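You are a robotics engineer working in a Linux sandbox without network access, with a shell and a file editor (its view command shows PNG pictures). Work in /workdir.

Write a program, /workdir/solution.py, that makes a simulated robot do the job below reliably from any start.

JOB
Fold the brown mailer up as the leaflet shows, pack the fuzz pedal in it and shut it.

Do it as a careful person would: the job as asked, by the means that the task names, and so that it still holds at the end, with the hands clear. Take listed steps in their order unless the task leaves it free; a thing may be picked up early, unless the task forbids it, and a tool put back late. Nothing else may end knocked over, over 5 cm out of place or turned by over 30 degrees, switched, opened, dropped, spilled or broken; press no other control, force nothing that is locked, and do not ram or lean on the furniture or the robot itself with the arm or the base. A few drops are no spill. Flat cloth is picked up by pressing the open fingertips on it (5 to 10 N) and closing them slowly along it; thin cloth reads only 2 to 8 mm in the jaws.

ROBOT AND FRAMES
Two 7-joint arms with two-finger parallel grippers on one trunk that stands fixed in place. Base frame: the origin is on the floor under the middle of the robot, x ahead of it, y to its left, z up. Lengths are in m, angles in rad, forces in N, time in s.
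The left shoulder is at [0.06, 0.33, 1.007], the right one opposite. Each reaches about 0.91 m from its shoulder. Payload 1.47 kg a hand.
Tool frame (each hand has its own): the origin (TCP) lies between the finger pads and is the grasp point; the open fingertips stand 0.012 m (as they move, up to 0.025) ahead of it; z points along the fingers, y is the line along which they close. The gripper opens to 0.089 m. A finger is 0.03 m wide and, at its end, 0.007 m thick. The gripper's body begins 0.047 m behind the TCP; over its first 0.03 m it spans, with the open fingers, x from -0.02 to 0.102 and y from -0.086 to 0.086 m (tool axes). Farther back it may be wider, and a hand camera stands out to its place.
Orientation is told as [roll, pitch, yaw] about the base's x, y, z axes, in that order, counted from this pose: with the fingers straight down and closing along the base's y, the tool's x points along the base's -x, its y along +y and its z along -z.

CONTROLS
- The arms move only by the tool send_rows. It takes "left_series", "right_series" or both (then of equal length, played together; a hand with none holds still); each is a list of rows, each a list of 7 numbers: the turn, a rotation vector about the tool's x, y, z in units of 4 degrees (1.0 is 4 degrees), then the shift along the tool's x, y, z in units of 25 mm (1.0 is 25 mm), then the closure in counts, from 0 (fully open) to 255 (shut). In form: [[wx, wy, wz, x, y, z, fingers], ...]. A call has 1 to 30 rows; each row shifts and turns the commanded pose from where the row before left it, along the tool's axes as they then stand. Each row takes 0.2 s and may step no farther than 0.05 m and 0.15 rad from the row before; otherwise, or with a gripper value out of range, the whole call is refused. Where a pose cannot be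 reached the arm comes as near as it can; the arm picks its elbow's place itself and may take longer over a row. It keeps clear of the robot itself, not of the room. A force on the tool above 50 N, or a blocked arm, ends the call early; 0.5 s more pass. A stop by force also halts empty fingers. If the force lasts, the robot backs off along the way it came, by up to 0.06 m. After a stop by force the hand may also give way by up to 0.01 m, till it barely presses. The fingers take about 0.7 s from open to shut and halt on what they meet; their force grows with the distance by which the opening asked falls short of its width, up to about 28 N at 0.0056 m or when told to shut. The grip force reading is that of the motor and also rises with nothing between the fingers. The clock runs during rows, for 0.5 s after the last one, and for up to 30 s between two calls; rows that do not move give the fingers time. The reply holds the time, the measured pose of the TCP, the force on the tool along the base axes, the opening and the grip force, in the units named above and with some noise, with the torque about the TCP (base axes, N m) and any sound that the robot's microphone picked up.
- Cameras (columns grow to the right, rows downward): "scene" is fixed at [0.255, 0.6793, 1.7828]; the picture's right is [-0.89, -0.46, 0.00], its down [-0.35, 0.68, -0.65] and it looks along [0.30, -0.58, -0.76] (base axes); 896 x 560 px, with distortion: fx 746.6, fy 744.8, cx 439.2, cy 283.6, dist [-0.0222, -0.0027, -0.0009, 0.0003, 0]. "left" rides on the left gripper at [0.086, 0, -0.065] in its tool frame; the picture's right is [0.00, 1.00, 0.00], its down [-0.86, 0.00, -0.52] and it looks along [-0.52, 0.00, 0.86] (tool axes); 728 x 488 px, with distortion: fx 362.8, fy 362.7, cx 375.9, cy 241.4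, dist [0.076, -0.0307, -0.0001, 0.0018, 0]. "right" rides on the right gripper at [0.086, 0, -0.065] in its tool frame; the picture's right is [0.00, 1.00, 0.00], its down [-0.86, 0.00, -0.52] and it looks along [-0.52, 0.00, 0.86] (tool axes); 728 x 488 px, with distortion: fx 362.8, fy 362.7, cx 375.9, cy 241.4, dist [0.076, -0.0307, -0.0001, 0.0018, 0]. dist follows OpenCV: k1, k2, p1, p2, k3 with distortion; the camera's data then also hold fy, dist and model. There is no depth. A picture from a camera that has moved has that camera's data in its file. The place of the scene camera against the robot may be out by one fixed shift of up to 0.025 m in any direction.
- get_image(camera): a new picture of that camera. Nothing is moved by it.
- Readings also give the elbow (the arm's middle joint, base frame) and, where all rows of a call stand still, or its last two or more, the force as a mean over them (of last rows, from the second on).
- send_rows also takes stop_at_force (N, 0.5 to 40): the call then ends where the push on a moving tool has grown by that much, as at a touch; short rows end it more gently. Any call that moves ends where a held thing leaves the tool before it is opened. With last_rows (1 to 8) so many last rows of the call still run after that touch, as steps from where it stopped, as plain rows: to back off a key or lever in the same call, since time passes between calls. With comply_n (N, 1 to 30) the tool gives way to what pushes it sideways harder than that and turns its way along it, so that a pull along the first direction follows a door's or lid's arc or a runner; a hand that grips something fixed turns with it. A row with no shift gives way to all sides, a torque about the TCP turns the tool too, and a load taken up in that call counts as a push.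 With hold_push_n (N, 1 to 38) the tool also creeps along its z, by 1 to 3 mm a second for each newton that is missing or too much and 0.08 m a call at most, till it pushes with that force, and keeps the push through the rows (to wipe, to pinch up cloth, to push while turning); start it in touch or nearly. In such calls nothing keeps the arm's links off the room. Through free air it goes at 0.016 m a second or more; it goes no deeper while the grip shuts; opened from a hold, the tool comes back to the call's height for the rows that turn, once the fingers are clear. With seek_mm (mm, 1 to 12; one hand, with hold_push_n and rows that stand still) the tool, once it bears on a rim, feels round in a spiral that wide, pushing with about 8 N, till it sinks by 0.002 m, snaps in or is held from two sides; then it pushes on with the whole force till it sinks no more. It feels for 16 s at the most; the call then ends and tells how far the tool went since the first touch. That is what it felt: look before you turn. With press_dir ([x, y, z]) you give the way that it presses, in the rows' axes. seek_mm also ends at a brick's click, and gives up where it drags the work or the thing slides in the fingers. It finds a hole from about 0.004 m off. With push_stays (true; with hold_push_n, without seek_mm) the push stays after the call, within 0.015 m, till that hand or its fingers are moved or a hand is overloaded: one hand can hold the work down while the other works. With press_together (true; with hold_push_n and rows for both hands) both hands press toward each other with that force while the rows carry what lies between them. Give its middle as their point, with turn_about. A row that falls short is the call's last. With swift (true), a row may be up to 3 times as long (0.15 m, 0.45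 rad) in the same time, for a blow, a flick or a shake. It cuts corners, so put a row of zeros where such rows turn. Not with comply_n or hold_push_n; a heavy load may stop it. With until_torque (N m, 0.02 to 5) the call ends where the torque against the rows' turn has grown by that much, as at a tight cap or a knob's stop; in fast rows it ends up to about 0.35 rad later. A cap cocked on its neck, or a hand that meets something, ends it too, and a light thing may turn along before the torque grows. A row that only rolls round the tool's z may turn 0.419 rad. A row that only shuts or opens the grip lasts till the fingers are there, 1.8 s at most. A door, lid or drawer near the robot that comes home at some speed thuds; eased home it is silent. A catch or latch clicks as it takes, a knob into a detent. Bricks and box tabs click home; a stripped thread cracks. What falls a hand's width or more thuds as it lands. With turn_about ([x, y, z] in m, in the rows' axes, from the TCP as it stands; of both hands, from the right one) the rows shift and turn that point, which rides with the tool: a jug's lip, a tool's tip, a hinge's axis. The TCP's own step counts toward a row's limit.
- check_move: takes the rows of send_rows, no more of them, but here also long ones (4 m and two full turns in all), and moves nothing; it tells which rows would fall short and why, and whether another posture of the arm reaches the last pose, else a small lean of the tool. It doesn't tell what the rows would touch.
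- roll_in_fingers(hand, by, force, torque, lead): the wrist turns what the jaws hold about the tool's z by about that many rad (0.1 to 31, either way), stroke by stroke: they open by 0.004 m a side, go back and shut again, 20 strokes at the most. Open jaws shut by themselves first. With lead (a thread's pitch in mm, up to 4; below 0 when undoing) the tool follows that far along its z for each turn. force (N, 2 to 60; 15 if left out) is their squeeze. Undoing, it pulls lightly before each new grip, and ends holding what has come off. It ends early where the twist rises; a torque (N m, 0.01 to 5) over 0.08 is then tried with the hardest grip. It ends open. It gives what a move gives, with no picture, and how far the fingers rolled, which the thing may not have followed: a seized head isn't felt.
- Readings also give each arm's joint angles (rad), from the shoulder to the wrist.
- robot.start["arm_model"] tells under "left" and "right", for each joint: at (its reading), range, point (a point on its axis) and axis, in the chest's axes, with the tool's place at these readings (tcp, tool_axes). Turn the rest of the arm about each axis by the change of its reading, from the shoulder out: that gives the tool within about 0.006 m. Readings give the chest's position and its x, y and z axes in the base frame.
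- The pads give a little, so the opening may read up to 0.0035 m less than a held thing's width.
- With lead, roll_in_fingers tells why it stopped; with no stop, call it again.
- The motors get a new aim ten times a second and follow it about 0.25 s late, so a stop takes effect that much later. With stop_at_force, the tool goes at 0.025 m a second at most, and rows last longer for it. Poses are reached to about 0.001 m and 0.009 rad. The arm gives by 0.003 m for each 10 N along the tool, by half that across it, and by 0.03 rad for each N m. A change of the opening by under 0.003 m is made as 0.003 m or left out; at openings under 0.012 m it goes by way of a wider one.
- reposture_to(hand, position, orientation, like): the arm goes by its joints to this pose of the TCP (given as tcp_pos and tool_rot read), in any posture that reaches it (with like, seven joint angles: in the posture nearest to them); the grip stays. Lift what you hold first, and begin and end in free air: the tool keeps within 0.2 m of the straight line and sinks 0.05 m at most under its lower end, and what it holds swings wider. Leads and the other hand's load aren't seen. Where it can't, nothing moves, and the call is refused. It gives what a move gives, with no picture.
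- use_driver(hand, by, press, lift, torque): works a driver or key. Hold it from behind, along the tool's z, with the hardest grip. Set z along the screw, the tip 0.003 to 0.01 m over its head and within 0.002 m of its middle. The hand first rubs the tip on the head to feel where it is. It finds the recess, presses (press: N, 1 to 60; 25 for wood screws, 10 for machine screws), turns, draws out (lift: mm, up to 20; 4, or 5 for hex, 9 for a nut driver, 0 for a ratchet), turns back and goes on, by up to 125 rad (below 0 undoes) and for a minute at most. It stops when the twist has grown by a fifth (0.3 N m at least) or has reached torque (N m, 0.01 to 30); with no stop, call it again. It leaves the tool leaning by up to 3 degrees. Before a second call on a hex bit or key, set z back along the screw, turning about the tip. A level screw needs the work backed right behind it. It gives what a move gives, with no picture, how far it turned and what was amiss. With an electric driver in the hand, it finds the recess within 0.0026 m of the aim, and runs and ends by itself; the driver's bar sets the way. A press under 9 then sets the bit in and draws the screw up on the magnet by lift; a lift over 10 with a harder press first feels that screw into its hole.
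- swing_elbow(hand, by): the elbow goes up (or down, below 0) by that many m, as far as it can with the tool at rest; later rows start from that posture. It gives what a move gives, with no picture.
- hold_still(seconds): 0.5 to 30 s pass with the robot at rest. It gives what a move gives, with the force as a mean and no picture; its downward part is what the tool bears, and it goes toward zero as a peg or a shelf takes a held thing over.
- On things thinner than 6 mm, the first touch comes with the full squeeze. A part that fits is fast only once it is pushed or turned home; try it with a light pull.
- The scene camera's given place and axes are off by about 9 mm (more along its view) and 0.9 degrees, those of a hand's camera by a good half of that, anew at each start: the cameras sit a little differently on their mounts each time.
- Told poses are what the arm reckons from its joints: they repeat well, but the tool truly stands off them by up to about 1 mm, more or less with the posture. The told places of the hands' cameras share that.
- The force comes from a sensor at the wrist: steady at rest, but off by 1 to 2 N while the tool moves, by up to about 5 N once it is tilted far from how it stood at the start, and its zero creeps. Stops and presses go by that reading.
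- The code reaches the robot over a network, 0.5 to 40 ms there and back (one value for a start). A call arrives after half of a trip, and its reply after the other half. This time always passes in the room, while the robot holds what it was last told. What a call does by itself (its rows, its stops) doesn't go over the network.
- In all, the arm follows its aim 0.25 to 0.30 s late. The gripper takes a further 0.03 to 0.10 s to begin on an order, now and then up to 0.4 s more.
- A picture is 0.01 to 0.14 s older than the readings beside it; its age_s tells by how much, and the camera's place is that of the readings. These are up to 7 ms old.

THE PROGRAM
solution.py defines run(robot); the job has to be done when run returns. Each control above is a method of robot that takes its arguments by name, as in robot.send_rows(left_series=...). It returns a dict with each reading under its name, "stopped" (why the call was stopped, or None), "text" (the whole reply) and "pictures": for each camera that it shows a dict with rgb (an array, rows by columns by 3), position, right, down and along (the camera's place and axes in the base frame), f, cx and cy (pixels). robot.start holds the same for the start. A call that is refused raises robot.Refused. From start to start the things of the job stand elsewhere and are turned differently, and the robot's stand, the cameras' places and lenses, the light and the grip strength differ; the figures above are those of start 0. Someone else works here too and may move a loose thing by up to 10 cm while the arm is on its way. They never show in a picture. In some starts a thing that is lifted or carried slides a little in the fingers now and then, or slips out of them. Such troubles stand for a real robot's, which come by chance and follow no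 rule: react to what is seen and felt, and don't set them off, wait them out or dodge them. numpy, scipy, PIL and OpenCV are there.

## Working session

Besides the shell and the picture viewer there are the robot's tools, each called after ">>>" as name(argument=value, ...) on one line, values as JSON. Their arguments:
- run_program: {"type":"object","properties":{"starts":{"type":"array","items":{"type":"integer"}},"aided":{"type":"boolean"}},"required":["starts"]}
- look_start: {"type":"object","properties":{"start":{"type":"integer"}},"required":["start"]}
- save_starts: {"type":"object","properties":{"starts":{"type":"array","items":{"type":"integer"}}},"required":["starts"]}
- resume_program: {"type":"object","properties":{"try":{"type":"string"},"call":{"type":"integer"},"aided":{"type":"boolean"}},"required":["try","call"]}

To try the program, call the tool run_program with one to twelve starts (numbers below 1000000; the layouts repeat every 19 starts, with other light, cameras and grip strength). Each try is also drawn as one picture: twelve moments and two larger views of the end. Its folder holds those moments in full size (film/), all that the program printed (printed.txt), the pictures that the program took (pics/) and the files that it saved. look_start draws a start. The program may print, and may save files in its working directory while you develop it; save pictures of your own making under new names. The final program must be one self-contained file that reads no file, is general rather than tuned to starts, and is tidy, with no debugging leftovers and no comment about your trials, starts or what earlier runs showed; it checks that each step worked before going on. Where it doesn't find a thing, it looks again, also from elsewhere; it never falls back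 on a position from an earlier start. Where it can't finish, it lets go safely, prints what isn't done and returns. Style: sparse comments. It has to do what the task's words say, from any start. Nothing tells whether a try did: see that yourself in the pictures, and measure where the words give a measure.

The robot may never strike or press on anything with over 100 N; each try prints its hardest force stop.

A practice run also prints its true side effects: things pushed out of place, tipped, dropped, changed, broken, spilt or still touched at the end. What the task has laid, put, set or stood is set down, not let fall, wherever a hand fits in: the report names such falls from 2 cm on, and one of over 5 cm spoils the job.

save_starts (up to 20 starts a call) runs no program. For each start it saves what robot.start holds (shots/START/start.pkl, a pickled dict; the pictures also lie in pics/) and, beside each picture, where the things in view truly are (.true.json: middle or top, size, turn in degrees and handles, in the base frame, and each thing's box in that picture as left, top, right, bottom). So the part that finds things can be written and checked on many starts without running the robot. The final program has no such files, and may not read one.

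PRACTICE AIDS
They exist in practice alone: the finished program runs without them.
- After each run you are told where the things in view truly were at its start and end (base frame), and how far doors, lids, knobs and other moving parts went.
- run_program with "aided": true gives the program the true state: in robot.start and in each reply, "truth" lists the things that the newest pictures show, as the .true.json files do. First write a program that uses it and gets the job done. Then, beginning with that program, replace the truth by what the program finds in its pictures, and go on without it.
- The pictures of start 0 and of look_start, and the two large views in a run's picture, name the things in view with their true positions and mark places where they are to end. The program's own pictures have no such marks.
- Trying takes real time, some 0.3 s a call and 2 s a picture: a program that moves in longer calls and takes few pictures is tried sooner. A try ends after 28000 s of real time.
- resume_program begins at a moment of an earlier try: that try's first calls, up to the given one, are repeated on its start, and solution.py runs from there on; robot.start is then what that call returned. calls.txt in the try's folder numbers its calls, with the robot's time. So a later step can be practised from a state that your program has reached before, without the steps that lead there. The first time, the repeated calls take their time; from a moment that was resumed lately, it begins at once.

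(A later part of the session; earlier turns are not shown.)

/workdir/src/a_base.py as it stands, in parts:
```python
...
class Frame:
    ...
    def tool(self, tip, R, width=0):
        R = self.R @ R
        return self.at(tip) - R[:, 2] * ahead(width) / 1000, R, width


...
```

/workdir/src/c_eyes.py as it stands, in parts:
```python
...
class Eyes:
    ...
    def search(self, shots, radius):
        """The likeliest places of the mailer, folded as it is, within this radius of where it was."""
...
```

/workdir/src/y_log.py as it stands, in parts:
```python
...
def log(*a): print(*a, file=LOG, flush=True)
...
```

>>> run_program(starts=[0,2,4,8,11,13,15,17], aided=true)

```text
start 0: the program ran to its end; ended at 867 s after 547 calls; force stops 0; side effects: none; picture: runs/040_start0/film.png
truly, at the start (base frame, m): brown mailer middle [0.492, -0.023, 0.732], turned -104.0 degrees; fuzz pedal middle [0.633, -0.2, 0.745], turned -163.0 degrees; brown mailer inside top [0.496, -0.024, 0.733], turned -104.0 degrees; brown mailer left front ear middle [0.447, 0.083, 0.732], turned to -0.0 degrees (shut 90.0, open 0.0); brown mailer left outer wall middle [0.518, 0.077, 0.732], turned to -0.0 degrees (shut 90.0, open 0.0); brown mailer left wall top middle [0.525, 0.107, 0.732], turned to -0.0 degrees (shut 90.0, open 0.0); brown mailer left inner wall middle [0.533, 0.136, 0.732], turned to 0.0 degrees (shut 90.0, open 0.0); brown mailer front wall middle [0.423, -0.005, 0.732], turned to -0.0 degrees (shut 90.0, open 0.0); brown mailer left back ear middle [0.583, 0.048, 0.732], turned to 0.0 degrees (shut 90.0, open 0.0); black piano key middle [0.447, 0.286, 0.744], turned -88.0 degrees; brown mailer back wall middle [0.562, -0.041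, 0.732], turned to -0.1 degrees (shut 90.0, open 0.0); brown mailer right inner wall middle [0.452, -0.182, 0.732], turned to 0.0 degrees (shut 90.0, open 0.0); brown mailer right wall top middle [0.459, -0.153, 0.732], turned to -0.0 degrees (shut 90.0, open 0.0); brown mailer right front ear middle [0.402, -0.094, 0.732], turned to -0.0 degrees (shut 90.0, open 0.0); brown mailer left lid wing middle [0.65, 0.024, 0.732], turned to -0.0 degrees (shut 90.0, open 0.0); brown mailer right outer wall middle [0.467, -0.123, 0.732], turned to -0.0 degrees (shut 90.0, open 0.0)
truly, at the end (base frame, m): brown mailer middle [0.438, 0.007, 0.731], turned -90.0 degrees; fuzz pedal middle [0.454, 0.003, 0.748], turned 88.0 degrees; brown mailer inside top [0.442, 0.007, 0.733], turned -90.0 degrees; g piano key middle [0.459, 0.338, 0.738], turned -93.0 degrees; e piano key middle [0.459, 0.39, 0.738], turned -87.0 degrees; black piano key middle [0.447, 0.286, 0.744], turned -88.0 degrees; key rail middle [0.615, 0.27, 0.739], turned -2.0 degrees; brown mailer left wall top middle [0.439, 0.08, 0.786], turned to 90.9 degrees (shut 90.0, open 0.0); brown mailer left lid wing middle [0.55, 0.09, 0.8], turned to 0.2 degrees (shut 90.0, open 0.0); brown mailer right lid wing middle [0.549, -0.078, 0.8], turned to 0.2 degrees (shut 90.0, open 0.0); brown mailer right wall top middle [0.438, -0.066, 0.786], turned to 92.3 degrees (shut 90.0, open 0.0); brown mailer left outer wall middle [0.439, 0.083, 0.759], turned to 89.5 degrees (shut 90.0, open 0.0); brown mailer left back ear middle [0.483, 0.08, 0.763], turned to 89.0 degrees (shut 90.0, open 0.0); brown mailer left inner wall middle [0.439, 0.076, 0.76], turned to 88.3 degrees (shut 90.0, open 0.0); keybed frame middle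 [0.639, 0.52, 0.747], turned -90.0 degrees; brown mailer right outer wall middle [0.438, -0.069, 0.759], turned to 89.5 degrees (shut 90.0, open 0.0)
truly, parts that move: brown mailer left front ear turns from 90 (shut) to 0 (open) degrees: -0 at the start, -10.5 to 149.3 on the way, 89.3 at the end; brown mailer left outer wall turns from 90 (shut) to 0 (open) degrees: -0 at the start, -0.1 to 90.5 on the way, 89.5 at the end; brown mailer left wall top turns from 90 (shut) to 0 (open) degrees: -0 at the start, -0 to 99 on the way, 90.9 at the end; brown mailer left inner wall turns from 90 (shut) to 0 (open) degrees: 0 at the start, 0 to 109.5 on the way, 88.3 at the end; brown mailer front wall turns from 90 (shut) to 0 (open) degrees: -0 at the start, -0 to 140 on the way, 90.8 at the end; brown mailer left back ear turns from 90 (shut) to 0 (open) degrees: 0 at the start, -3 to 146.1 on the way, 89 at the end; brown mailer back wall turns from 90 (shut) to 0 (open) degrees: -0.1 at the start, -0.1 to 137 on the way, 54 at the end; brown mailer right inner wall turns from 90 (shut) to 0 (open) degrees: 0 at the start, 0 to 108.8 on the way, 87 at the end
[335] Could not yet fold the tuck flap: the mailer is not to be seen
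[386] Could not yet fold the tuck flap: the crease doesn't hold
[437] Could not yet fold the tuck flap: the crease doesn't hold
[444] TROUBLE could not fold the tuck flap

start 2: the program ran to its end; ended at 241 s after 169 calls; force stops 0; side effects: none; picture: runs/040_start2/film.png
truly, at the start (base frame, m): brown mailer middle [0.529, 0.031, 0.732], turned 141.0 degrees; fuzz pedal middle [0.624, -0.17, 0.745], turned 11.0 degrees; brown mailer inside top [0.527, 0.027, 0.733], turned 141.0 degrees; brown mailer right inner wall middle [0.401, 0.134, 0.732], turned to 0.0 degrees (shut 90.0, open 0.0); brown mailer right wall top middle [0.425, 0.115, 0.732], turned to -0.0 degrees (shut 90.0, open 0.0); brown mailer right front ear middle [0.502, 0.142, 0.732], turned to -0.0 degrees (shut 90.0, open 0.0); brown mailer right outer wall middle [0.449, 0.095, 0.732], turned to -0.0 degrees (shut 90.0, open 0.0); black piano key middle [0.397, 0.336, 0.744], turned -88.0 degrees; brown mailer tuck flap middle [0.399, -0.131, 0.732], turned to 0.0 degrees (shut 90.0, open 0.0); brown mailer left lid wing middle [0.506, -0.132, 0.732], turned to -0.0 degrees (shut 90.0, open 0.0); brown mailer right back ear middle [0.415, 0.033, 0.732], turned to -0.0 degrees (shut 90.0, open 0.0); brown mailer lid middle [0.441, -0.08, 0.732], turned to -0.0 degrees (shut 90.0, open 0.0); key rail middle [0.565, 0.32, 0.739], turned -2.0 degrees; brown mailer front wall middle [0.574, 0.086, 0.732], turned to -0.0 degrees (shut 90.0, open 0.0); g piano key middle [0.409, 0.388, 0.738], turned -93.0 degrees; brown mailer right lid wing middle [0.375, -0.027, 0.732], turned to -0.0 degrees (shut 90.0, open 0.0)
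truly, at the end (base frame, m): brown mailer middle [0.379, 0.027, 0.732], turned -90.0 degrees; fuzz pedal middle [0.624, -0.17, 0.745], turned 11.0 degrees; brown mailer inside top [0.383, 0.027, 0.733], turned -90.0 degrees; black piano key middle [0.397, 0.336, 0.744], turned -88.0 degrees; g piano key middle [0.409, 0.388, 0.738], turned -93.0 degrees; e piano key middle [0.409, 0.44, 0.738], turned -87.0 degrees; b piano key middle [0.409, 0.492, 0.738], turned -93.0 degrees; key rail middle [0.565, 0.32, 0.739], turned -2.0 degrees; brown mailer left inner wall middle [0.378, 0.191, 0.732], turned to -0.0 degrees (shut 90.0, open 0.0); brown mailer left wall top middle [0.378, 0.161, 0.732], turned to 0.0 degrees (shut 90.0, open 0.0); brown mailer right inner wall middle [0.379, -0.138, 0.732], turned to -0.1 degrees (shut 90.0, open 0.0); brown mailer left outer wall middle [0.378, 0.13, 0.732], turned to 0.0 degrees (shut 90.0, open 0.0); brown mailer left back ear middle [0.448, 0.118, 0.732], turned to 1.1 degrees (shut 90.0, open 0.0); brown mailer right wall top middle [0.379, -0.108, 0.732], turned to -0.1 degrees (shut 90.0, open 0.0); brown mailer left lid wing middle [0.52, 0.111, 0.732], turned to 0.7 degrees (shut 90.0, open 0.0); brown mailer left front ear middle [0.309, 0.118, 0.732], turned to 0.5 degrees (shut 90.0, open 0.0)
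truly, parts that move: brown mailer right inner wall turns from 90 (shut) to 0 (open) degrees: 0 at the start, -0.1 to 0 on the way, -0.1 at the end; brown mailer right wall top turns from 90 (shut) to 0 (open) degrees: -0 at the start, -0.1 to -0 on the way, -0.1 at the end; brown mailer right front ear turns from 90 (shut) to 0 (open) degrees: -0 at the start, -0 to 0.8 on the way, 0.7 at the end; brown mailer right outer wall turns from 90 (shut) to 0 (open) degrees: -0 at the start, -0 to 0.2 on the way, 0.1 at the end; brown mailer tuck flap turns from 90 (shut) to 0 (open) degrees: 0 at the start, 0 to 0 on the way, 0 at the end; brown mailer left lid wing turns from 90 (shut) to 0 (open) degrees: -0 at the start, -0 to 0.7 on the way, 0.7 at the end; brown mailer right back ear turns from 90 (shut) to 0 (open) degrees: -0 at the start, -0 to 1.3 on the way, 1.1 at the end; brown mailer lid turns from 90 (shut) to 0 (open) degrees: -0 at the start, -0 to 0.1 on the way, 0.1 at the end
[88] Could not yet raise the lid: the right hand has no way to its work
[107] Could not yet raise the lid: the right hand has no way to its work
[126] Could not yet raise the lid: the right hand has no way to its work
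[132] TROUBLE could not raise the lid

start 4: the program ran to its end; ended at 1232 s after 796 calls; force stops 0; side effects: none; picture: runs/040_start4/film.png
truly, at the start (base frame, m): brown mailer middle [0.563, 0.05, 0.732], turned -114.0 degrees; fuzz pedal middle [0.676, -0.148, 0.745], turned 35.0 degrees; brown mailer inside top [0.567, 0.049, 0.733], turned -114.0 degrees; brown mailer right inner wall middle [0.498, -0.1, 0.732], turned to 0.0 degrees (shut 90.0, open 0.0); brown mailer right wall top middle [0.51, -0.073, 0.732], turned to -0.0 degrees (shut 90.0, open 0.0); black piano key middle [0.497, 0.336, 0.744], turned -88.0 degrees; brown mailer left front ear middle [0.536, 0.162, 0.732], turned to -0.0 degrees (shut 90.0, open 0.0); brown mailer right outer wall middle [0.522, -0.045, 0.732], turned to -0.0 degrees (shut 90.0, open 0.0); brown mailer right front ear middle [0.463, -0.005, 0.732], turned to -0.0 degrees (shut 90.0, open 0.0); brown mailer front wall middle [0.498, 0.079, 0.732], turned to -0.0 degrees (shut 90.0, open 0.0); brown mailer right back ear middle [0.591, -0.061, 0.732], turned to -0.0 degrees (shut 90.0, open 0.0); g piano key middle [0.509, 0.388, 0.738], turned -93.0 degrees; brown mailer left outer wall middle [0.605, 0.145, 0.732], turned to -0.0 degrees (shut 90.0, open 0.0); brown mailer left wall top middle [0.617, 0.174, 0.732], turned to -0.0 degrees (shut 90.0, open 0.0); brown mailer left inner wall middle [0.629, 0.201, 0.732], turned to 0.0 degrees (shut 90.0, open 0.0); e piano key middle [0.509, 0.44, 0.738], turned -87.0 degrees
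truly, at the end (base frame, m): brown mailer middle [0.544, 0.018, 0.731], turned -77.0 degrees; fuzz pedal middle [0.549, 0.019, 0.748], turned -73.0 degrees; brown mailer inside top [0.548, 0.019, 0.733], turned -77.0 degrees; brown mailer left wall top middle [0.527, 0.089, 0.787], turned to 86.1 degrees (shut 90.0, open 0.0); key rail middle [0.665, 0.32, 0.739], turned -2.0 degrees; brown mailer left lid wing middle [0.527, 0.079, 0.795], turned to 94.3 degrees (shut 90.0, open 0.0); brown mailer left outer wall middle [0.526, 0.092, 0.759], turned to 89.5 degrees (shut 90.0, open 0.0); brown mailer tuck flap middle [0.508, 0.009, 0.857], turned to -23.5 degrees (shut 90.0, open 0.0); brown mailer left inner wall middle [0.528, 0.085, 0.76], turned to 93.1 degrees (shut 90.0, open 0.0); brown mailer right wall top middle [0.561, -0.053, 0.787], turned to 85.5 degrees (shut 90.0, open 0.0); brown mailer right lid wing middle [0.557, -0.044, 0.795], turned to 94.5 degrees (shut 90.0, open 0.0); brown mailer lid middle [0.553, 0.02, 0.811], turned to 53.5 degrees (shut 90.0, open 0.0); brown mailer right front ear middle [0.537, -0.059, 0.757], turned to 89.3 degrees (shut 90.0, open 0.0); brown mailer right outer wall middle [0.562, -0.056, 0.759], turned to 89.5 degrees (shut 90.0, open 0.0); brown mailer right inner wall middle [0.56, -0.049, 0.76], turned to 93.7 degrees (shut 90.0, open 0.0)
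truly, parts that move: brown mailer right inner wall turns from 90 (shut) to 0 (open) degrees: 0 at the start, 0 to 108.4 on the way, 93.7 at the end; brown mailer right wall top turns from 90 (shut) to 0 (open) degrees: -0 at the start, -0.1 to 99.9 on the way, 85.5 at the end; brown mailer left front ear turns from 90 (shut) to 0 (open) degrees: -0 at the start, -9 to 154 on the way, 89.3 at the end; brown mailer right outer wall turns from 90 (shut) to 0 (open) degrees: -0 at the start, -0 to 90.5 on the way, 89.5 at the end; brown mailer right front ear turns from 90 (shut) to 0 (open) degrees: -0 at the start, -9 to 146.7 on the way, 89.3 at the end; brown mailer front wall turns from 90 (shut) to 0 (open) degrees: -0 at the start, -0 to 139.2 on the way, 90.6 at the end; brown mailer right back ear turns from 90 (shut) to 0 (open) degrees: -0 at the start, -2.9 to 151.8 on the way, 89.3 at the end; brown mailer left outer wall turns from 90 (shut) to 0 (open) degrees: -0 at the start, -0.1 to 90.5 on the way, 89.5 at the end
[20] Could not yet slide the blank to the table's edge: the right hand was stopped: out of reach
[22] While letting go: the right hand was stopped: out of reach
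[120] Could not yet fold up the back wall: the right hand has no way to its work
[273] Could not yet roll over the left wall: the left hand was stopped: out of reach
[520] Could not yet shut the lid: the crease doesn't hold
[585] Could not yet shut the lid: the crease doesn't hold
[650] Could not yet shut the lid: the crease doesn't hold
[654] TROUBLE could not shut the lid

start 8: the program ran to its end; ended at 335 s after 244 calls; force stops 0; side effects: none; picture: runs/040_start8/film.png
truly, at the start (base frame, m): brown mailer middle [0.532, 0.079, 0.732], turned -10.0 degrees; fuzz pedal middle [0.771, 0.002, 0.745], turned -41.0 degrees; brown mailer inside top [0.532, 0.083, 0.733], turned -10.0 degrees; brown mailer tuck flap middle [0.567, 0.284, 0.732], turned to 0.0 degrees (shut 90.0, open 0.0); brown mailer lid middle [0.556, 0.219, 0.732], turned to -0.0 degrees (shut 90.0, open 0.0); brown mailer left lid wing middle [0.473, 0.232, 0.732], turned to -0.0 degrees (shut 90.0, open 0.0); brown mailer right lid wing middle [0.639, 0.204, 0.732], turned to -0.0 degrees (shut 90.0, open 0.0); black piano key middle [0.497, 0.486, 0.744], turned -88.0 degrees; brown mailer back wall middle [0.544, 0.15, 0.732], turned to -0.1 degrees (shut 90.0, open 0.0); brown mailer left back ear middle [0.454, 0.163, 0.732], turned to 0.0 degrees (shut 90.0, open 0.0); key rail middle [0.665, 0.47, 0.739], turned -2.0 degrees; brown mailer left front ear middle [0.43, 0.026, 0.732], turned to -0.0 degrees (shut 90.0, open 0.0); brown mailer front wall middle [0.52, 0.009, 0.732], turned to -0.0 degrees (shut 90.0, open 0.0); brown mailer right back ear middle [0.633, 0.132, 0.732], turned to -0.0 degrees (shut 90.0, open 0.0); g piano key middle [0.509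, 0.538, 0.738], turned -93.0 degrees; brown mailer right front ear middle [0.61, -0.005, 0.732], turned to -0.0 degrees (shut 90.0, open 0.0)
truly, at the end (base frame, m): brown mailer middle [0.48, 0.08, 0.732], turned -85.0 degrees; fuzz pedal middle [0.762, -0.001, 0.745], turned 29.0 degrees; brown mailer inside top [0.484, 0.08, 0.733], turned -85.0 degrees; brown mailer left inner wall middle [0.467, 0.244, 0.732], turned to 0.0 degrees (shut 90.0, open 0.0); brown mailer left front ear middle [0.421, 0.167, 0.756], turned to -0.9 degrees (shut 90.0, open 0.0); brown mailer left wall top middle [0.469, 0.214, 0.732], turned to 0.3 degrees (shut 90.0, open 0.0); brown mailer left lid wing middle [0.598, 0.174, 0.785], turned to 0.5 degrees (shut 90.0, open 0.0); brown mailer left outer wall middle [0.472, 0.183, 0.732], turned to -0.0 degrees (shut 90.0, open 0.0); brown mailer left back ear middle [0.538, 0.176, 0.746], turned to 0.4 degrees (shut 90.0, open 0.0); brown mailer front wall middle [0.428, 0.076, 0.757], turned to 73.0 degrees (shut 90.0, open 0.0); brown mailer lid middle [0.605, 0.09, 0.785], turned to 0.1 degrees (shut 90.0, open 0.0); brown mailer tuck flap middle [0.66, 0.095, 0.822], turned to 0.0 degrees (shut 90.0, open 0.0); brown mailer back wall middle [0.547, 0.086, 0.747], turned to 33.4 degrees (shut 90.0, open 0.0); brown mailer right inner wall middle [0.493, -0.084, 0.731], turned to -0.0 degrees (shut 90.0, open 0.0); brown mailer right wall top middle [0.491, -0.054, 0.732], turned to -0.1 degrees (shut 90.0, open 0.0)
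truly, parts that move: brown mailer tuck flap turns from 90 (shut) to 0 (open) degrees: 0 at the start, 0 to 0 on the way, 0 at the end; brown mailer lid turns from 90 (shut) to 0 (open) degrees: -0 at the start, -0 to 6.4 on the way, 0.1 at the end; brown mailer left lid wing turns from 90 (shut) to 0 (open) degrees: -0 at the start, -0 to 0.5 on the way, 0.5 at the end; brown mailer right lid wing turns from 90 (shut) to 0 (open) degrees: -0 at the start, -0 to 0.6 on the way, 0.5 at the end; brown mailer back wall turns from 90 (shut) to 0 (open) degrees: -0.1 at the start, -0.1 to 81.9 on the way, 33.4 at the end; brown mailer left back ear turns from 90 (shut) to 0 (open) degrees: 0 at the start, 0 to 0.9 on the way, 0.4 at the end; brown mailer left front ear turns from 90 (shut) to 0 (open) degrees: -0 at the start, -10.2 to 0.4 on the way, -0.9 at the end; brown mailer front wall turns from 90 (shut) to 0 (open) degrees: -0 at the start, -0 to 139.8 on the way, 73 at the end
[139] Could not yet fold up the back wall: the right hand has no way to its work
[159] Could not yet fold up the back wall: the right hand has no way to its work
[179] Could not yet fold up the back wall: the right hand has no way to its work
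[185] TROUBLE could not fold up the back wall

start 11: the program ran to its end; ended at 1008 s after 649 calls; force stops 0; side effects: none; picture: runs/040_start11/film.png
truly, at the start (base frame, m): brown mailer middle [0.478, 0.186, 0.732], turned 147.0 degrees; fuzz pedal middle [0.588, -0.091, 0.745], turned -22.0 degrees; brown mailer inside top [0.476, 0.183, 0.733], turned 147.0 degrees; brown mailer left lid wing middle [0.472, 0.022, 0.732], turned to -0.0 degrees (shut 90.0, open 0.0); brown mailer tuck flap middle [0.366, 0.012, 0.732], turned to 0.0 degrees (shut 90.0, open 0.0); brown mailer lid middle [0.401, 0.067, 0.732], turned to -0.0 degrees (shut 90.0, open 0.0); brown mailer left back ear middle [0.517, 0.078, 0.732], turned to 0.0 degrees (shut 90.0, open 0.0); brown mailer right wall top middle [0.365, 0.259, 0.732], turned to -0.0 degrees (shut 90.0, open 0.0); brown mailer right outer wall middle [0.391, 0.242, 0.732], turned to -0.0 degrees (shut 90.0, open 0.0); brown mailer right inner wall middle [0.34, 0.275, 0.732], turned to 0.0 degrees (shut 90.0, open 0.0); brown mailer right front ear middle [0.439, 0.294, 0.732], turned to -0.0 degrees (shut 90.0, open 0.0); brown mailer right back ear middle [0.363, 0.177, 0.732], turned to -0.0 degrees (shut 90.0, open 0.0); brown mailer back wall middle [0.439, 0.126, 0.732], turned to -0.1 degrees (shut 90.0, open 0.0); black piano key middle [0.447, 0.386, 0.744], turned -88.0 degrees; brown mailer front wall middle [0.516, 0.246, 0.732], turned to -0.0 degrees (shut 90.0, open 0.0); brown mailer right lid wing middle [0.331, 0.113, 0.732], turned to -0.0 degrees (shut 90.0, open 0.0)
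truly, at the end (base frame, m): brown mailer middle [0.443, 0.039, 0.731], turned -92.0 degrees; fuzz pedal middle [0.439, 0.042, 0.748], turned -94.0 degrees; brown mailer inside top [0.447, 0.039, 0.733], turned -92.0 degrees; black piano key middle [0.447, 0.386, 0.744], turned -88.0 degrees; key rail middle [0.615, 0.37, 0.739], turned -2.0 degrees; brown mailer left wall top middle [0.445, 0.112, 0.786], turned to 92.6 degrees (shut 90.0, open 0.0); brown mailer left lid wing middle [0.556, 0.12, 0.8], turned to 0.3 degrees (shut 90.0, open 0.0); brown mailer left outer wall middle [0.446, 0.115, 0.759], turned to 89.5 degrees (shut 90.0, open 0.0); brown mailer left back ear middle [0.489, 0.111, 0.763], turned to 89.0 degrees (shut 90.0, open 0.0); brown mailer right lid wing middle [0.552, -0.048, 0.8], turned to 0.3 degrees (shut 90.0, open 0.0); brown mailer right wall top middle [0.441, -0.033, 0.786], turned to 91.6 degrees (shut 90.0, open 0.0); brown mailer lid middle [0.554, 0.036, 0.8], turned to -19.1 degrees (shut 90.0, open 0.0); brown mailer tuck flap middle [0.609, 0.035, 0.838], turned to -0.7 degrees (shut 90.0, open 0.0); brown mailer front wall middle [0.399, 0.041, 0.759], turned to 89.9 degrees (shut 90.0, open 0.0); brown mailer right outer wall middle [0.441, -0.037, 0.759], turned to 89.5 degrees (shut 90.0, open 0.0); brown mailer right back ear middle [0.485, -0.035, 0.763], turned to 89.0 degrees (shut 90.0, open 0.0)
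truly, parts that move: brown mailer left lid wing turns from 90 (shut) to 0 (open) degrees: -0 at the start, -0 to 0.6 on the way, 0.3 at the end; brown mailer tuck flap turns from 90 (shut) to 0 (open) degrees: 0 at the start, -0.9 to 3.8 on the way, -0.7 at the end; brown mailer lid turns from 90 (shut) to 0 (open) degrees: -0 at the start, -42.7 to 34.1 on the way, -19.1 at the end; brown mailer left back ear turns from 90 (shut) to 0 (open) degrees: 0 at the start, -2.9 to 146.9 on the way, 89 at the end; brown mailer right wall top turns from 90 (shut) to 0 (open) degrees: -0 at the start, -0 to 98.9 on the way, 91.6 at the end; brown mailer right outer wall turns from 90 (shut) to 0 (open) degrees: -0 at the start, -0 to 90.5 on the way, 89.5 at the end; brown mailer right inner wall turns from 90 (shut) to 0 (open) degrees: 0 at the start, 0 to 109 on the way, 87.6 at the end; brown mailer right front ear turns from 90 (shut) to 0 (open) degrees: -0 at the start, -9.5 to 150.7 on the way, 89.3 at the end
[345] Could not yet pack the pedal: the pedal won't go into the box
[375] Could not yet pack the pedal: the pedal won't go into the box
[423] Could not yet fold the tuck flap: the mailer is not to be seen
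[474] Could not yet fold the tuck flap: the crease doesn't hold
[525] Could not yet fold the tuck flap: the crease doesn't hold
[532] TROUBLE could not fold the tuck flap

start 13: the program ran to its end; ended at 194 s after 143 calls; force stops 0; side effects: none; picture: runs/040_start13/film.png
truly, at the start (base frame, m): brown mailer middle [0.488, -0.015, 0.732], turned -78.0 degrees; fuzz pedal middle [0.597, -0.142, 0.747], turned 108.0 degrees; brown mailer inside top [0.492, -0.014, 0.733], turned -78.0 degrees; brown mailer right inner wall middle [0.521, -0.176, 0.732], turned to -0.0 degrees (shut 90.0, open 0.0); brown mailer right wall top middle [0.515, -0.147, 0.732], turned to -0.0 degrees (shut 90.0, open 0.0); brown mailer right front ear middle [0.438, -0.119, 0.732], turned to -0.0 degrees (shut 90.0, open 0.0); brown mailer left inner wall middle [0.454, 0.146, 0.732], turned to -0.0 degrees (shut 90.0, open 0.0); brown mailer right outer wall middle [0.509, -0.117, 0.732], turned to -0.0 degrees (shut 90.0, open 0.0); brown mailer left wall top middle [0.46, 0.116, 0.732], turned to -0.0 degrees (shut 90.0, open 0.0); key rail middle [0.565, 0.32, 0.739], turned -2.0 degrees; brown mailer left outer wall middle [0.467, 0.086, 0.732], turned to -0.0 degrees (shut 90.0, open 0.0); brown mailer left back ear middle [0.537, 0.088, 0.732], turned to 0.0 degrees (shut 90.0, open 0.0); black piano key middle [0.397, 0.336, 0.744], turned -88.0 degrees; brown mailer right back ear middle [0.575, -0.09, 0.731], turned to -0.0 degrees (shut 90.0, open 0.0); brown mailer left lid wing middle [0.609, 0.096, 0.732], turned to 0.0 degrees (shut 90.0, open 0.0); brown mailer left front ear middle [0.401, 0.06, 0.732], turned to -0.0 degrees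 (shut 90.0, open 0.0)
truly, at the end (base frame, m): brown mailer middle [0.374, 0.018, 0.732], turned -90.0 degrees; fuzz pedal middle [0.672, -0.154, 0.745], turned -150.0 degrees; brown mailer inside top [0.378, 0.018, 0.733], turned -90.0 degrees; key rail middle [0.565, 0.32, 0.739], turned -2.0 degrees; brown mailer left inner wall middle [0.373, 0.182, 0.732], turned to -0.1 degrees (shut 90.0, open 0.0); brown mailer left wall top middle [0.374, 0.152, 0.732], turned to -0.0 degrees (shut 90.0, open 0.0); brown mailer right inner wall middle [0.375, -0.147, 0.732], turned to 0.0 degrees (shut 90.0, open 0.0); brown mailer left outer wall middle [0.374, 0.121, 0.732], turned to 0.1 degrees (shut 90.0, open 0.0); brown mailer right wall top middle [0.375, -0.117, 0.732], turned to 0.0 degrees (shut 90.0, open 0.0); brown mailer left back ear middle [0.444, 0.109, 0.732], turned to 0.7 degrees (shut 90.0, open 0.0); keybed frame middle [0.589, 0.57, 0.747], turned -90.0 degrees; brown mailer left lid wing middle [0.515, 0.102, 0.732], turned to 0.4 degrees (shut 90.0, open 0.0); brown mailer right outer wall middle [0.375, -0.086, 0.732], turned to 0.0 degrees (shut 90.0, open 0.0); brown mailer left front ear middle [0.304, 0.109, 0.732], turned to 0.0 degrees (shut 90.0, open 0.0); brown mailer right back ear middle [0.444, -0.073, 0.732], turned to 0.5 degrees (shut 90.0, open 0.0); brown mailer right lid wing middle [0.516, -0.066, 0.732], turned to 0.2 degrees (shut 90.0, open 0.0)
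truly, parts that move: brown mailer right inner wall turns from 90 (shut) to 0 (open) degrees: -0 at the start, -0 to -0 on the way, 0 at the end; brown mailer right wall top turns from 90 (shut) to 0 (open) degrees: -0 at the start, -0 to -0 on the way, 0 at the end; brown mailer right front ear turns from 90 (shut) to 0 (open) degrees: -0 at the start, -0 to -0 on the way, 0 at the end; brown mailer left inner wall turns from 90 (shut) to 0 (open) degrees: -0 at the start, -0.1 to -0 on the way, -0.1 at the end; brown mailer right outer wall turns from 90 (shut) to 0 (open) degrees: -0 at the start, -0 to 0.2 on the way, 0 at the end; brown mailer left wall top turns from 90 (shut) to 0 (open) degrees: -0 at the start, -0 to -0 on the way, -0 at the end; brown mailer left outer wall turns from 90 (shut) to 0 (open) degrees: -0 at the start, -0 to 0.2 on the way, 0.1 at the end; brown mailer left back ear turns from 90 (shut) to 0 (open) degrees: 0 at the start, 0 to 0.7 on the way, 0.7 at the end
[68] Could not yet raise the lid: the right hand has no way to its work
[87] Could not yet raise the lid: the right hand has no way to its work
[106] Could not yet raise the lid: the right hand has no way to its work
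[112] TROUBLE could not raise the lid

start 15: the program ran to its end; ended at 779 s after 488 calls; force stops 0; side effects: none; picture: runs/040_start15/film.png
truly, at the start (base frame, m): brown mailer middle [0.522, -0.043, 0.732], turned 32.0 degrees; fuzz pedal middle [0.79, -0.04, 0.745], turned 100.0 degrees; brown mailer inside top [0.52, -0.04, 0.733], turned 32.0 degrees; brown mailer right lid wing middle [0.519, 0.121, 0.732], turned to -0.0 degrees (shut 90.0, open 0.0); brown mailer right back ear middle [0.563, 0.064, 0.732], turned to -0.0 degrees (shut 90.0, open 0.0); brown mailer left front ear middle [0.481, -0.151, 0.732], turned to -0.0 degrees (shut 90.0, open 0.0); brown mailer tuck flap middle [0.413, 0.133, 0.732], turned to 0.0 degrees (shut 90.0, open 0.0); brown mailer lid middle [0.448, 0.077, 0.732], turned to -0.0 degrees (shut 90.0, open 0.0); brown mailer front wall middle [0.559, -0.104, 0.732], turned to -0.0 degrees (shut 90.0, open 0.0); brown mailer back wall middle [0.484, 0.018, 0.732], turned to -0.1 degrees (shut 90.0, open 0.0); black piano key middle [0.497, 0.386, 0.744], turned -88.0 degrees; brown mailer right wall top middle [0.636, 0.027, 0.732], turned to -0.0 degrees (shut 90.0, open 0.0); brown mailer right inner wall middle [0.662, 0.043, 0.732], turned to 0.0 degrees (shut 90.0, open 0.0); brown mailer right outer wall middle [0.61, 0.011, 0.732], turned to -0.0 degrees (shut 90.0, open 0.0); key rail middle [0.665, 0.37, 0.739], turned -2.0 degrees; brown mailer left outer wall middle [0.434, -0.098, 0.732], turned to -0.1 degrees (shut 90.0, open 0.0)
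truly, at the end (base frame, m): brown mailer middle [0.5, 0.041, 0.731], turned -90.0 degrees; fuzz pedal middle [0.793, -0.122, 0.745], turned -52.0 degrees; brown mailer inside top [0.504, 0.041, 0.733], turned -90.0 degrees; black piano key middle [0.497, 0.386, 0.744], turned -88.0 degrees; g piano key middle [0.509, 0.438, 0.738], turned -93.0 degrees; e piano key middle [0.509, 0.49, 0.738], turned -87.0 degrees; brown mailer left lid wing middle [0.575, 0.125, 0.816], turned to 0.4 degrees (shut 90.0, open 0.0); b piano key middle [0.509, 0.542, 0.738], turned -93.0 degrees; brown mailer left wall top middle [0.5, 0.114, 0.787], turned to 85.6 degrees (shut 90.0, open 0.0); brown mailer left front ear middle [0.475, 0.113, 0.757], turned to 89.3 degrees (shut 90.0, open 0.0); brown mailer left outer wall middle [0.5, 0.117, 0.759], turned to 89.5 degrees (shut 90.0, open 0.0); brown mailer left inner wall middle [0.5, 0.11, 0.76], turned to 93.7 degrees (shut 90.0, open 0.0); key rail middle [0.665, 0.37, 0.739], turned -2.0 degrees; low c piano key middle [0.509, 0.594, 0.738], turned -87.0 degrees; brown mailer tuck flap middle [0.623, 0.041, 0.861], turned to -1.5 degrees (shut 90.0, open 0.0); brown mailer right lid wing middle [0.575, -0.043, 0.816], turned to 0.5 degrees (shut 90.0, open 0.0)
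truly, parts that move: brown mailer right lid wing turns from 90 (shut) to 0 (open) degrees: -0 at the start, -0 to 0.7 on the way, 0.5 at the end; brown mailer right back ear turns from 90 (shut) to 0 (open) degrees: -0 at the start, -2.9 to 147.2 on the way, 89.3 at the end; brown mailer left front ear turns from 90 (shut) to 0 (open) degrees: -0 at the start, -8.4 to 147.2 on the way, 89.3 at the end; brown mailer tuck flap turns from 90 (shut) to 0 (open) degrees: 0 at the start, -1.6 to 3.7 on the way, -1.5 at the end; brown mailer lid turns from 90 (shut) to 0 (open) degrees: -0 at the start, -86.7 to 30.4 on the way, -45.3 at the end; brown mailer front wall turns from 90 (shut) to 0 (open) degrees: -0 at the start, -0 to 139 on the way, 89.8 at the end; brown mailer back wall turns from 90 (shut) to 0 (open) degrees: -0.1 at the start, -0.1 to 137.2 on the way, 89.3 at the end; brown mailer right wall top turns from 90 (shut) to 0 (open) degrees: -0 at the start, -0.1 to 99.5 on the way, 85.6 at the end
[131] Could not yet fold up the back wall: the right hand has no way to its work
[342] Could not yet pack the pedal: the right hand was stopped: out of reach
[358] Could not yet pack the pedal: the right hand was stopped: out of reach
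[373] Could not yet pack the pedal: the right hand was stopped: out of reach
[380] TROUBLE could not pack the pedal

start 17: the program ran to its end; ended at 944 s after 583 calls; force stops 0; side effects: none; picture: runs/040_start17/film.png
truly, at the start (base frame, m): brown mailer middle [0.537, -0.11, 0.732], turned -98.0 degrees; fuzz pedal middle [0.686, -0.204, 0.748], turned -141.0 degrees; brown mailer inside top [0.541, -0.111, 0.733], turned -98.0 degrees; brown mailer left inner wall middle [0.559, 0.053, 0.732], turned to -0.0 degrees (shut 90.0, open 0.0); brown mailer left front ear middle [0.48, -0.01, 0.732], turned to -0.0 degrees (shut 90.0, open 0.0); brown mailer right inner wall middle [0.515, -0.273, 0.732], turned to -0.0 degrees (shut 90.0, open 0.0); brown mailer left wall top middle [0.555, 0.023, 0.732], turned to -0.0 degrees (shut 90.0, open 0.0); brown mailer right wall top middle [0.519, -0.243, 0.732], turned to -0.0 degrees (shut 90.0, open 0.0); brown mailer right front ear middle [0.455, -0.191, 0.732], turned to -0.0 degrees (shut 90.0, open 0.0); black piano key middle [0.447, 0.286, 0.744], turned -88.0 degrees; brown mailer left outer wall middle [0.551, -0.008, 0.732], turned to -0.0 degrees (shut 90.0, open 0.0); brown mailer right outer wall middle [0.523, -0.213, 0.732], turned to 0.0 degrees (shut 90.0, open 0.0); brown mailer front wall middle [0.466, -0.101, 0.732], turned to -0.0 degrees (shut 90.0, open 0.0); brown mailer right back ear middle [0.594, -0.21, 0.732], turned to 0.0 degrees (shut 90.0, open 0.0); g piano key middle [0.459, 0.338, 0.738], turned -93.0 degrees; key rail middle [0.615, 0.27, 0.739], turned -2.0 degrees
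truly, at the end (base frame, m): brown mailer middle [0.445, 0.006, 0.731], turned -89.0 degrees; fuzz pedal middle [0.444, 0.007, 0.748], turned -88.0 degrees; brown mailer inside top [0.449, 0.006, 0.733], turned -89.0 degrees; brown mailer right wall top middle [0.447, -0.066, 0.787], turned to 85.6 degrees (shut 90.0, open 0.0); brown mailer left wall top middle [0.443, 0.079, 0.787], turned to 85.7 degrees (shut 90.0, open 0.0); black piano key middle [0.447, 0.286, 0.744], turned -88.0 degrees; brown mailer right outer wall middle [0.447, -0.07, 0.759], turned to 89.5 degrees (shut 90.0, open 0.0); brown mailer left outer wall middle [0.443, 0.082, 0.759], turned to 89.5 degrees (shut 90.0, open 0.0); brown mailer right inner wall middle [0.447, -0.063, 0.76], turned to 93.6 degrees (shut 90.0, open 0.0); brown mailer left inner wall middle [0.443, 0.075, 0.76], turned to 93.5 degrees (shut 90.0, open 0.0); brown mailer right lid wing middle [0.448, -0.056, 0.765], turned to 95.8 degrees (shut 90.0, open 0.0); brown mailer left lid wing middle [0.445, 0.069, 0.765], turned to 94.8 degrees (shut 90.0, open 0.0); brown mailer right back ear middle [0.471, -0.066, 0.757], turned to 89.3 degrees (shut 90.0, open 0.0); brown mailer right front ear middle [0.421, -0.067, 0.757], turned to 89.3 degrees (shut 90.0, open 0.0); g piano key middle [0.459, 0.338, 0.738], turned -93.0 degrees; brown mailer lid middle [0.446, 0.006, 0.785], turned to 91.5 degrees (shut 90.0, open 0.0)
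truly, parts that move: brown mailer left inner wall turns from 90 (shut) to 0 (open) degrees: -0 at the start, -0 to 109.8 on the way, 93.5 at the end; brown mailer left front ear turns from 90 (shut) to 0 (open) degrees: -0 at the start, -12.4 to 153.3 on the way, 89.3 at the end; brown mailer right inner wall turns from 90 (shut) to 0 (open) degrees: -0 at the start, -0 to 108.3 on the way, 93.6 at the end; brown mailer left wall top turns from 90 (shut) to 0 (open) degrees: -0 at the start, -0.1 to 99.9 on the way, 85.7 at the end; brown mailer right wall top turns from 90 (shut) to 0 (open) degrees: -0 at the start, -0 to 99.9 on the way, 85.6 at the end; brown mailer right front ear turns from 90 (shut) to 0 (open) degrees: -0 at the start, -12.4 to 155.6 on the way, 89.3 at the end; brown mailer left outer wall turns from 90 (shut) to 0 (open) degrees: -0 at the start, -0.1 to 90.6 on the way, 89.5 at the end; brown mailer right outer wall turns from 90 (shut) to 0 (open) degrees: 0 at the start, 0 to 90.5 on the way, 89.5 at the end
[298] Could not yet pack the pedal: a finger has landed on something beside the pedal
[316] Could not yet pack the pedal: the left hand was stopped: stopped in row 2 (left hand): the held thing left the tool; the commanded pose is now the measured one
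[437] Could not yet shut the lid: the right hand was stopped: out of reach
[480] END ok 943.9
```

```bash
cd /workdir; cat > dev/lg.py <<'E'
import sys,re
run,pat=sys.argv[1],sys.argv[2]; w=int(sys.argv[3]) if len(sys.argv)>3 else 600
import glob
for d in sorted(glob.glob(f'/workdir/runs/{run}' + ('' if 'start' in run else '_start*')), key=lambda s:int(s.split('start')[-1])):
    print('==',d.split('/')[-1])
    for l in open(d+'/log.txt'):
        if re.search(pat,l.split(':')[0]) or (pat=='!!' and '!!' in l):
            l=re.sub(r'<stopped in row \d+ \(\w+ hand\): the held thing left the tool[^>]*>','<lost>',l).replace('no clear posture reaches','ncp')
            print(l.strip()[:w])
E
python dev/lg.py 040_start0 . 700
```

```text
== 040_start0
1-6 t5 survey: [1]@492,-23,732/-104,P633,-200,745/-163/0 (q0.94* -2,-1/-0.4) (p-3,-1/1) | F l0 r1
7-24 t42 slide: [10]<touch> [11]@495,-24,731/-104 [12]@441,2,731/-95 (q0.81* 6,-3/0.2) (p5,-2/-0) [18]<touch> [20]@417,9,731/-92 (q0.78 11,-5/0.2) (p-) | F l0 r10
25-41 t76 lay_out: (cal6 True 0,-1/0.2 z0.7302 edge0.347) (p-) | F r0 l0
42-49 t91 slide: [43]<touch> [45]@423,9,731/-90 (q0.77 0,-1/0.1) (p-) | F r9
50-51 t94 lay_out:  | F l0 r0
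52-77 t147 crease_back: (q0.67 1,0/0.0) {right : (: joint 2, 7 at its end; short by 0.001 m and 0.279 rad; another posture of the a} [62]B81,L7,@468,8,782/-89 [63]B36,@434,7,758/-89 [65]L1 [69]@424,7,733/-89 | F l18 r9
78-82 t153 see: (q0.59 1,-0/-0.3 B=34(34)) | F r0
83-89 t172 fold_front: [85]F133,@429,6,731/-87 [86]F140,lF-10,rF-10 [87]F73,lF-1,rF-1 | F r8
90-94 t178 see: (q0.69 1,-0/0.1 F=74(73)) | F r0
95-110 t209 fold_back: (q0.74 1,-0/0.2) [107]B137,L16 [108]B69,L3 | F l17 r1
111-115 t215 see: (q0.63 1,-0/-0.0 B=71(68)) | F r1
116-146 t276 fold_ears: (q0.61 1,-0/0.0) [127]@447,7,732/-90 (q0.66 0,-2/0.3) [135]lF131 [136]lF149 [137]lF78 [142]lB128 [143]lB146 [144]B61,lB77 | F r4 l2
147-151 t282 see: (q0.65 -0,-2/0.2 lF=76(78) lB=77(76)) | F l1
152-182 t354 fold_ears: (q0.77 -1,-2/0.2) (q0.60 1,0/-0.3) [171]rF131 [172]rF150 [173]rF79 [178]B70,rB127 [179]B63,rB149 [180]rB78 | F r3 l1
183-189 t372 see: (q0.66 1,-1/-0.2 rF=76(78) rB=77(78)) | F r1
190-253 t493 roll: [192]F65,@446,8,753/-89 [194]F73,rO12,rT7,rI7,@447,8,732/-89 [195]rO53 [196]F90,rF86 [197]rB90,rO90 [198]rT44 [200]rT100,rI35 [201]rT71,rI109 [202]rT78,rI102 [205]rT94,rI85,<heard: click> (q0.51 0,-1/0.0) (q0.68 0,-0/-0.3) (q0.68 -0,-0/-0.1) [233]@448,5,747/-89 [235]lO12,lT8,lI7,@448,7,732/-89 [236]lF86,lO55 [238]lB90,lO90 [239]lT42 [241]lT99,lI33 [242]lT71,lI110 [243]lI103 [244]lT77 [246]lT91,lI88,<heard: click> (q0.51 -0,-2/-0.0) | F r25 l15
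254-260 t518 square_back: [257]B75,L32 [258]L13 | F l1
261-265 t524 see: (q0.41* 2,-0/-2.2 F=87(90) B=84(74) L=0(13)) | F l1
266-271 t538 square_back: [268]L31 [269]L14 | F l1
272-276 t544 see: (q0.50* 11,-0/-0.2 F=78(90) B=88(75) L=0(14)) | F l1
277-283 t565 open_lid: [280]B54,L-43 [281]L-20 | F l1
284-288 t574 see: (q0.35* 13,-1/-0.1 F=70(90) B=77(54) L=-48(-20)) | F l1
289-295 t589 pack:  | F r1 l1
296-302 t600 pick: (p1,-1/0) [302]P633,-202,760/-163/0 | F r2
303-307 t613 pack: [303]P461,-156,767/91/0 [304]P461,-155,824/91/0 [305]P458,5,822/91/0 (q0.27* 15,-0/-0.3 F=73(90) B=77(54) L=-50(-20)) [307]P460,5,761/91/0 | F r2
308-311 t620 set_down: [309]P461,5,749/91/0,<touch> | F r2
312-312 t622 pack:  | F r1
313-317 t627 see: (q0.49 14,-1/-0.3 F=75(90) B=77(54) L=-48(-20)) (p-1,3/-2) | F r0
318-335 t656 fold_tuck: (q0.50 13,-0/-0.3 F=76(90) B=76(54) L=-47(-20)) [325]@458,8,740/-89,P471,4,760/89/11 [326]@445,8,740/-90,P457,4,759/89/11 (q0.00* 3,-1/0.0 F=76(89) B=76(54) L=-47(-18)) (q0.09* 2,-1/0.0 F=76(89) B=76(54) L=-47(-18)) (q0.15* 2,-1/0.0 F=76(89) B=76(54) L=-47(-18)) !!Could not yet fold the tuck flap: the mailer is not to be seen | F r1 l1
336-342 t668 let_go: [338]@437,7,731/-91,P454,3,748/88/0 | F l1 r1
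343-347 t676 see: (q0.84 0,-0/0.3 F=88(89) B=57(54) L=-24(-20) T=1(-1)) | F l1
348-368 t720 fold_tuck: (q0.84 0,-0/0.3) (q0.75 -0,-1/0.4) | F r1 l1
369-373 t726 see: (q0.75 -1,-1/0.5 T=-1(-1)) | F l1
374-381 t749 fold_tuck:  | F l1
382-386 t756 see: (q0.74 -0,-0/0.5 T=-1(-1)) !!Could not yet fold the tuck flap: the crease doesn't hold | F l1
387-393 t768 let_go:  | F l1 r1
394-398 t776 see: (q0.86 0,-0/0.4 F=90(90) B=54(54) L=-20(-20) T=-1(-1)) | F l1
399-419 t821 fold_tuck: (q0.81 0,-1/0.6) (q0.75 -1,-0/0.5) | F r2 l1
420-424 t827 see: (q0.75 -0,-0/0.4 T=-2(-1)) | F l1
425-432 t850 fold_tuck:  | F l1
433-437 t856 see: (q0.76 -0,-0/-0.5 T=-1(-1)) !!Could not yet fold the tuck flap: the crease doesn't hold | F l1
438-444 t867 let_go: !!TROUBLE could not fold the tuck flap | F l1 r1
```

```bash
cd /workdir; python dev/lg.py 040 'roll|square_back' 900 | grep -v "^$" | sed -n 5,40p
```

```text
== 040_start2
== 040_start4
224-273 t531 roll: [228]F66,@494,21,752/-89 [230]F73,rO12,rT7,rI6,@495,21,732/-89 [231]rO53 [232]F90,rF86 [233]rB90,rO90 [234]rT45 [236]rT100,rI37 [237]rT72,rI108 [238]rI102 [239]rT78 [241]rT91,rI88,<heard: click> (q0.49 2,-1/0.9) (q0.67 2,-0/0.4) (q0.46 -0,-0/-0.5) [267]@495,18,748/-89 [269]lO12,lT8,lI7,@496,21,732/-90 [270]lO55 [272]lF90,lB90,lO90 [273]lT39,<left hand out of reach, approached as far as the arm can: row 5 (row 5: the arm would meet the other arm; shor> !!Could not yet roll over the left wall: the left hand was stopped: out of reach | F r25 l4
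288-323 t615 roll: (q0.71 2,0/0.1) (q0.55 -1,1/-0.1) [303]@497,18,747/-89 [305]@498,19,732/-89 [308]lB86,lO83,lT22 [309]lO90,lT41,lI11 [311]lT100,lI34 [312]lT70,lI110 [313]lT77,lI102 [316]lT87,lI92,<heard: click> (q0.38 2,-1/0.0) | F r2 l21
324-329 t634 square_back: [326]B77,L30 [327]B89,L13 | F l2
== 040_start8
== 040_start11
234-296 t560 roll: [236]F65,@445,40,752/-90 [238]F73,rO13,rT8,rI7,@446,39,732/-90 [239]rO54 [240]F90,rF86 [241]rB90,rO90 [242]rT41 [244]rT99,rI31 [245]rT71,rI109 [246]rI102 [247]rT78 [249]rT92,rI87,<heard: click> (q0.42 -1,0/0.6) (q0.56 -0,0/0.4) (q0.57 -0,-1/0.2) [276]@444,36,747/-90 [278]lO13,lT8,lI7,@445,38,732/-90 [279]lF86,lO55 [281]lB90,lO90 [282]lT43 [284]lT99,lI30 [285]lT70,lI110 [286]lI103 [287]lT77 [289]lT94,lI85,<heard: click> (q0.44 -1,-1/0.7) | F r16 l14
297-303 t585 square_back: [300]B74,L34 [301]L14 | F l2
== 040_start13
== 040_start15
236-303 t622 roll: [240]F64,@496,41,753/-90 [242]F72,rO12,rT7,@498,41,732/-90 [243]rO53,rI7 [244]F90,rF86 [245]rB89,rO90 [246]rT42 [248]rT100,rI35 [249]rT72,rI108 [250]rT78,rI101 [253]rT86,rI93,<heard: click> (q0.52 -2,1/0.4) (q0.65 -2,1/0.4) (q0.56 -0,-2/0.3) [283]@501,39,747/-90 [285]lO13,lT8,lI7,@500,40,732/-90 [286]lF85,lO54 [288]lB90,lO90 [289]lT43 [291]lT99,lI32 [292]lT71,lI109 [293]lT77,lI102 [296]lT90,lI89,<heard: click> (q0.50 1,-1/0.0) | F r21 l15
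304-310 t647 square_back: [307]B77,L30 [308]B89,L11 | F l1
== 040_start17
201-263 t520 roll: [203]F65,@443,8,753/-90 [205]F73,rO12,rT8,rI7,@445,7,732/-90 [206]rO54 [207]F90 [208]rF90,rB90,rO90 [209]rT43 [211]rT100,rI34 [212]rT72,rI108 [213]rI101 [214]rT78 [216]rT90,rI89,<heard: click> (q0.48 -1,1/0.0) (q0.62 -1,-0/0.0) (q0.54 -0,1/0.0) [243]@443,5,747/-90 [245]lO12,lT7,lI6,@444,6,732/-90 [246]lO53 [248]lF90,lB90,lO90 [249]lT44,lI13 [251]lT100,lI37 [252]lT70,lI110 [253]lT77,lI102 [256]lT87,lI92,<heard: click> (q0.38 3,-1/0.5) | F r23 l22
264-270 t546 square_back: [267]B78,L28 [268]B89,L12 | F l2
```

```bash
cd /workdir; grep -n -A48 "def roll" src_036/d_job.py | cut -c1-150 | sed -n 18,52p; grep -h "roll\|square" runs/036_start0/printed.txt runs/035_start0/printed.txt runs/034_start0/printed.txt | cut -c1-900 | head
```

```text
207-        self.bot.move(side, box.tool((62 * side, -3, 100), lean(15 * side, -12, -Y)), jaws(45, 88, 0), speed=0.05)
208-        self.bot.move(side, *[jaws(45, 88, w) for w in range(5, 51, 5)], rest=2)
209-        self.bot.move(side, jaws(38, 72, 50), jaws(38, 57, 50), jaws(40, 45, 50), jaws(42, 35, 48), speed=0.03, rest=1)
210-        self.bot.move(side, jaws(48, 25, 38), jaws(56, 22, 26), jaws(62, 22, 16), jaws(72.5, 22, 0), speed=0.012, rest=4)
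211-        width = self.bot.width(side)
212-        self.bot.move(side, jaws(60, 22, 25), rest=3)
213-        self.bot.move(side, jaws(60, 72, 25), speed=0.1)
214-        if not 7 < width < 11.5:
215-            raise Trouble(f'the {HAND[side]} wall is not rolled over')
216-        self.seat(side)
217-
218-    def seat(self, side):
219-        """Presses the rolled wall down, so that its tab goes home in the slot."""
220-        def top(z):
221-            return self.box.tool((72 * side, 0, z), lean(15 * side, -5, -Y))
222-        self.bot.move(side, top(72), rest=3)
223-        self.bot.move(side, top(51), speed=0.02, rest=2)
224-        self.withdraw(side, 40)
225-
226-    def square_back(self, side):
227-        box, R = self.box, lean(25 * side, 0, side * X)
228-        def pose(a):
229-            return box.tool(behind(vec(25 * side, 44, 1.5), Y, Z, 186, a, R, 22), R)
230-        self.reach(side, pose(58), via=[box.tool((150 * side, 150, 215), R)])
231-        self.bot.move(side, *map(pose, range(60, 101, 5)), speed=0.06, rest=2)
232-        self.bot.move(side, *map(pose, range(95, 69, -5)), speed=0.1)
233-        self.withdraw(side, 50)
234-
235-    def open_lid(self, side):
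236-        box = self.box
237-        def pose(a):
238-            R = lean(20 * side, np.interp(a, [0, 60], [-15, -5]), -Y)
```

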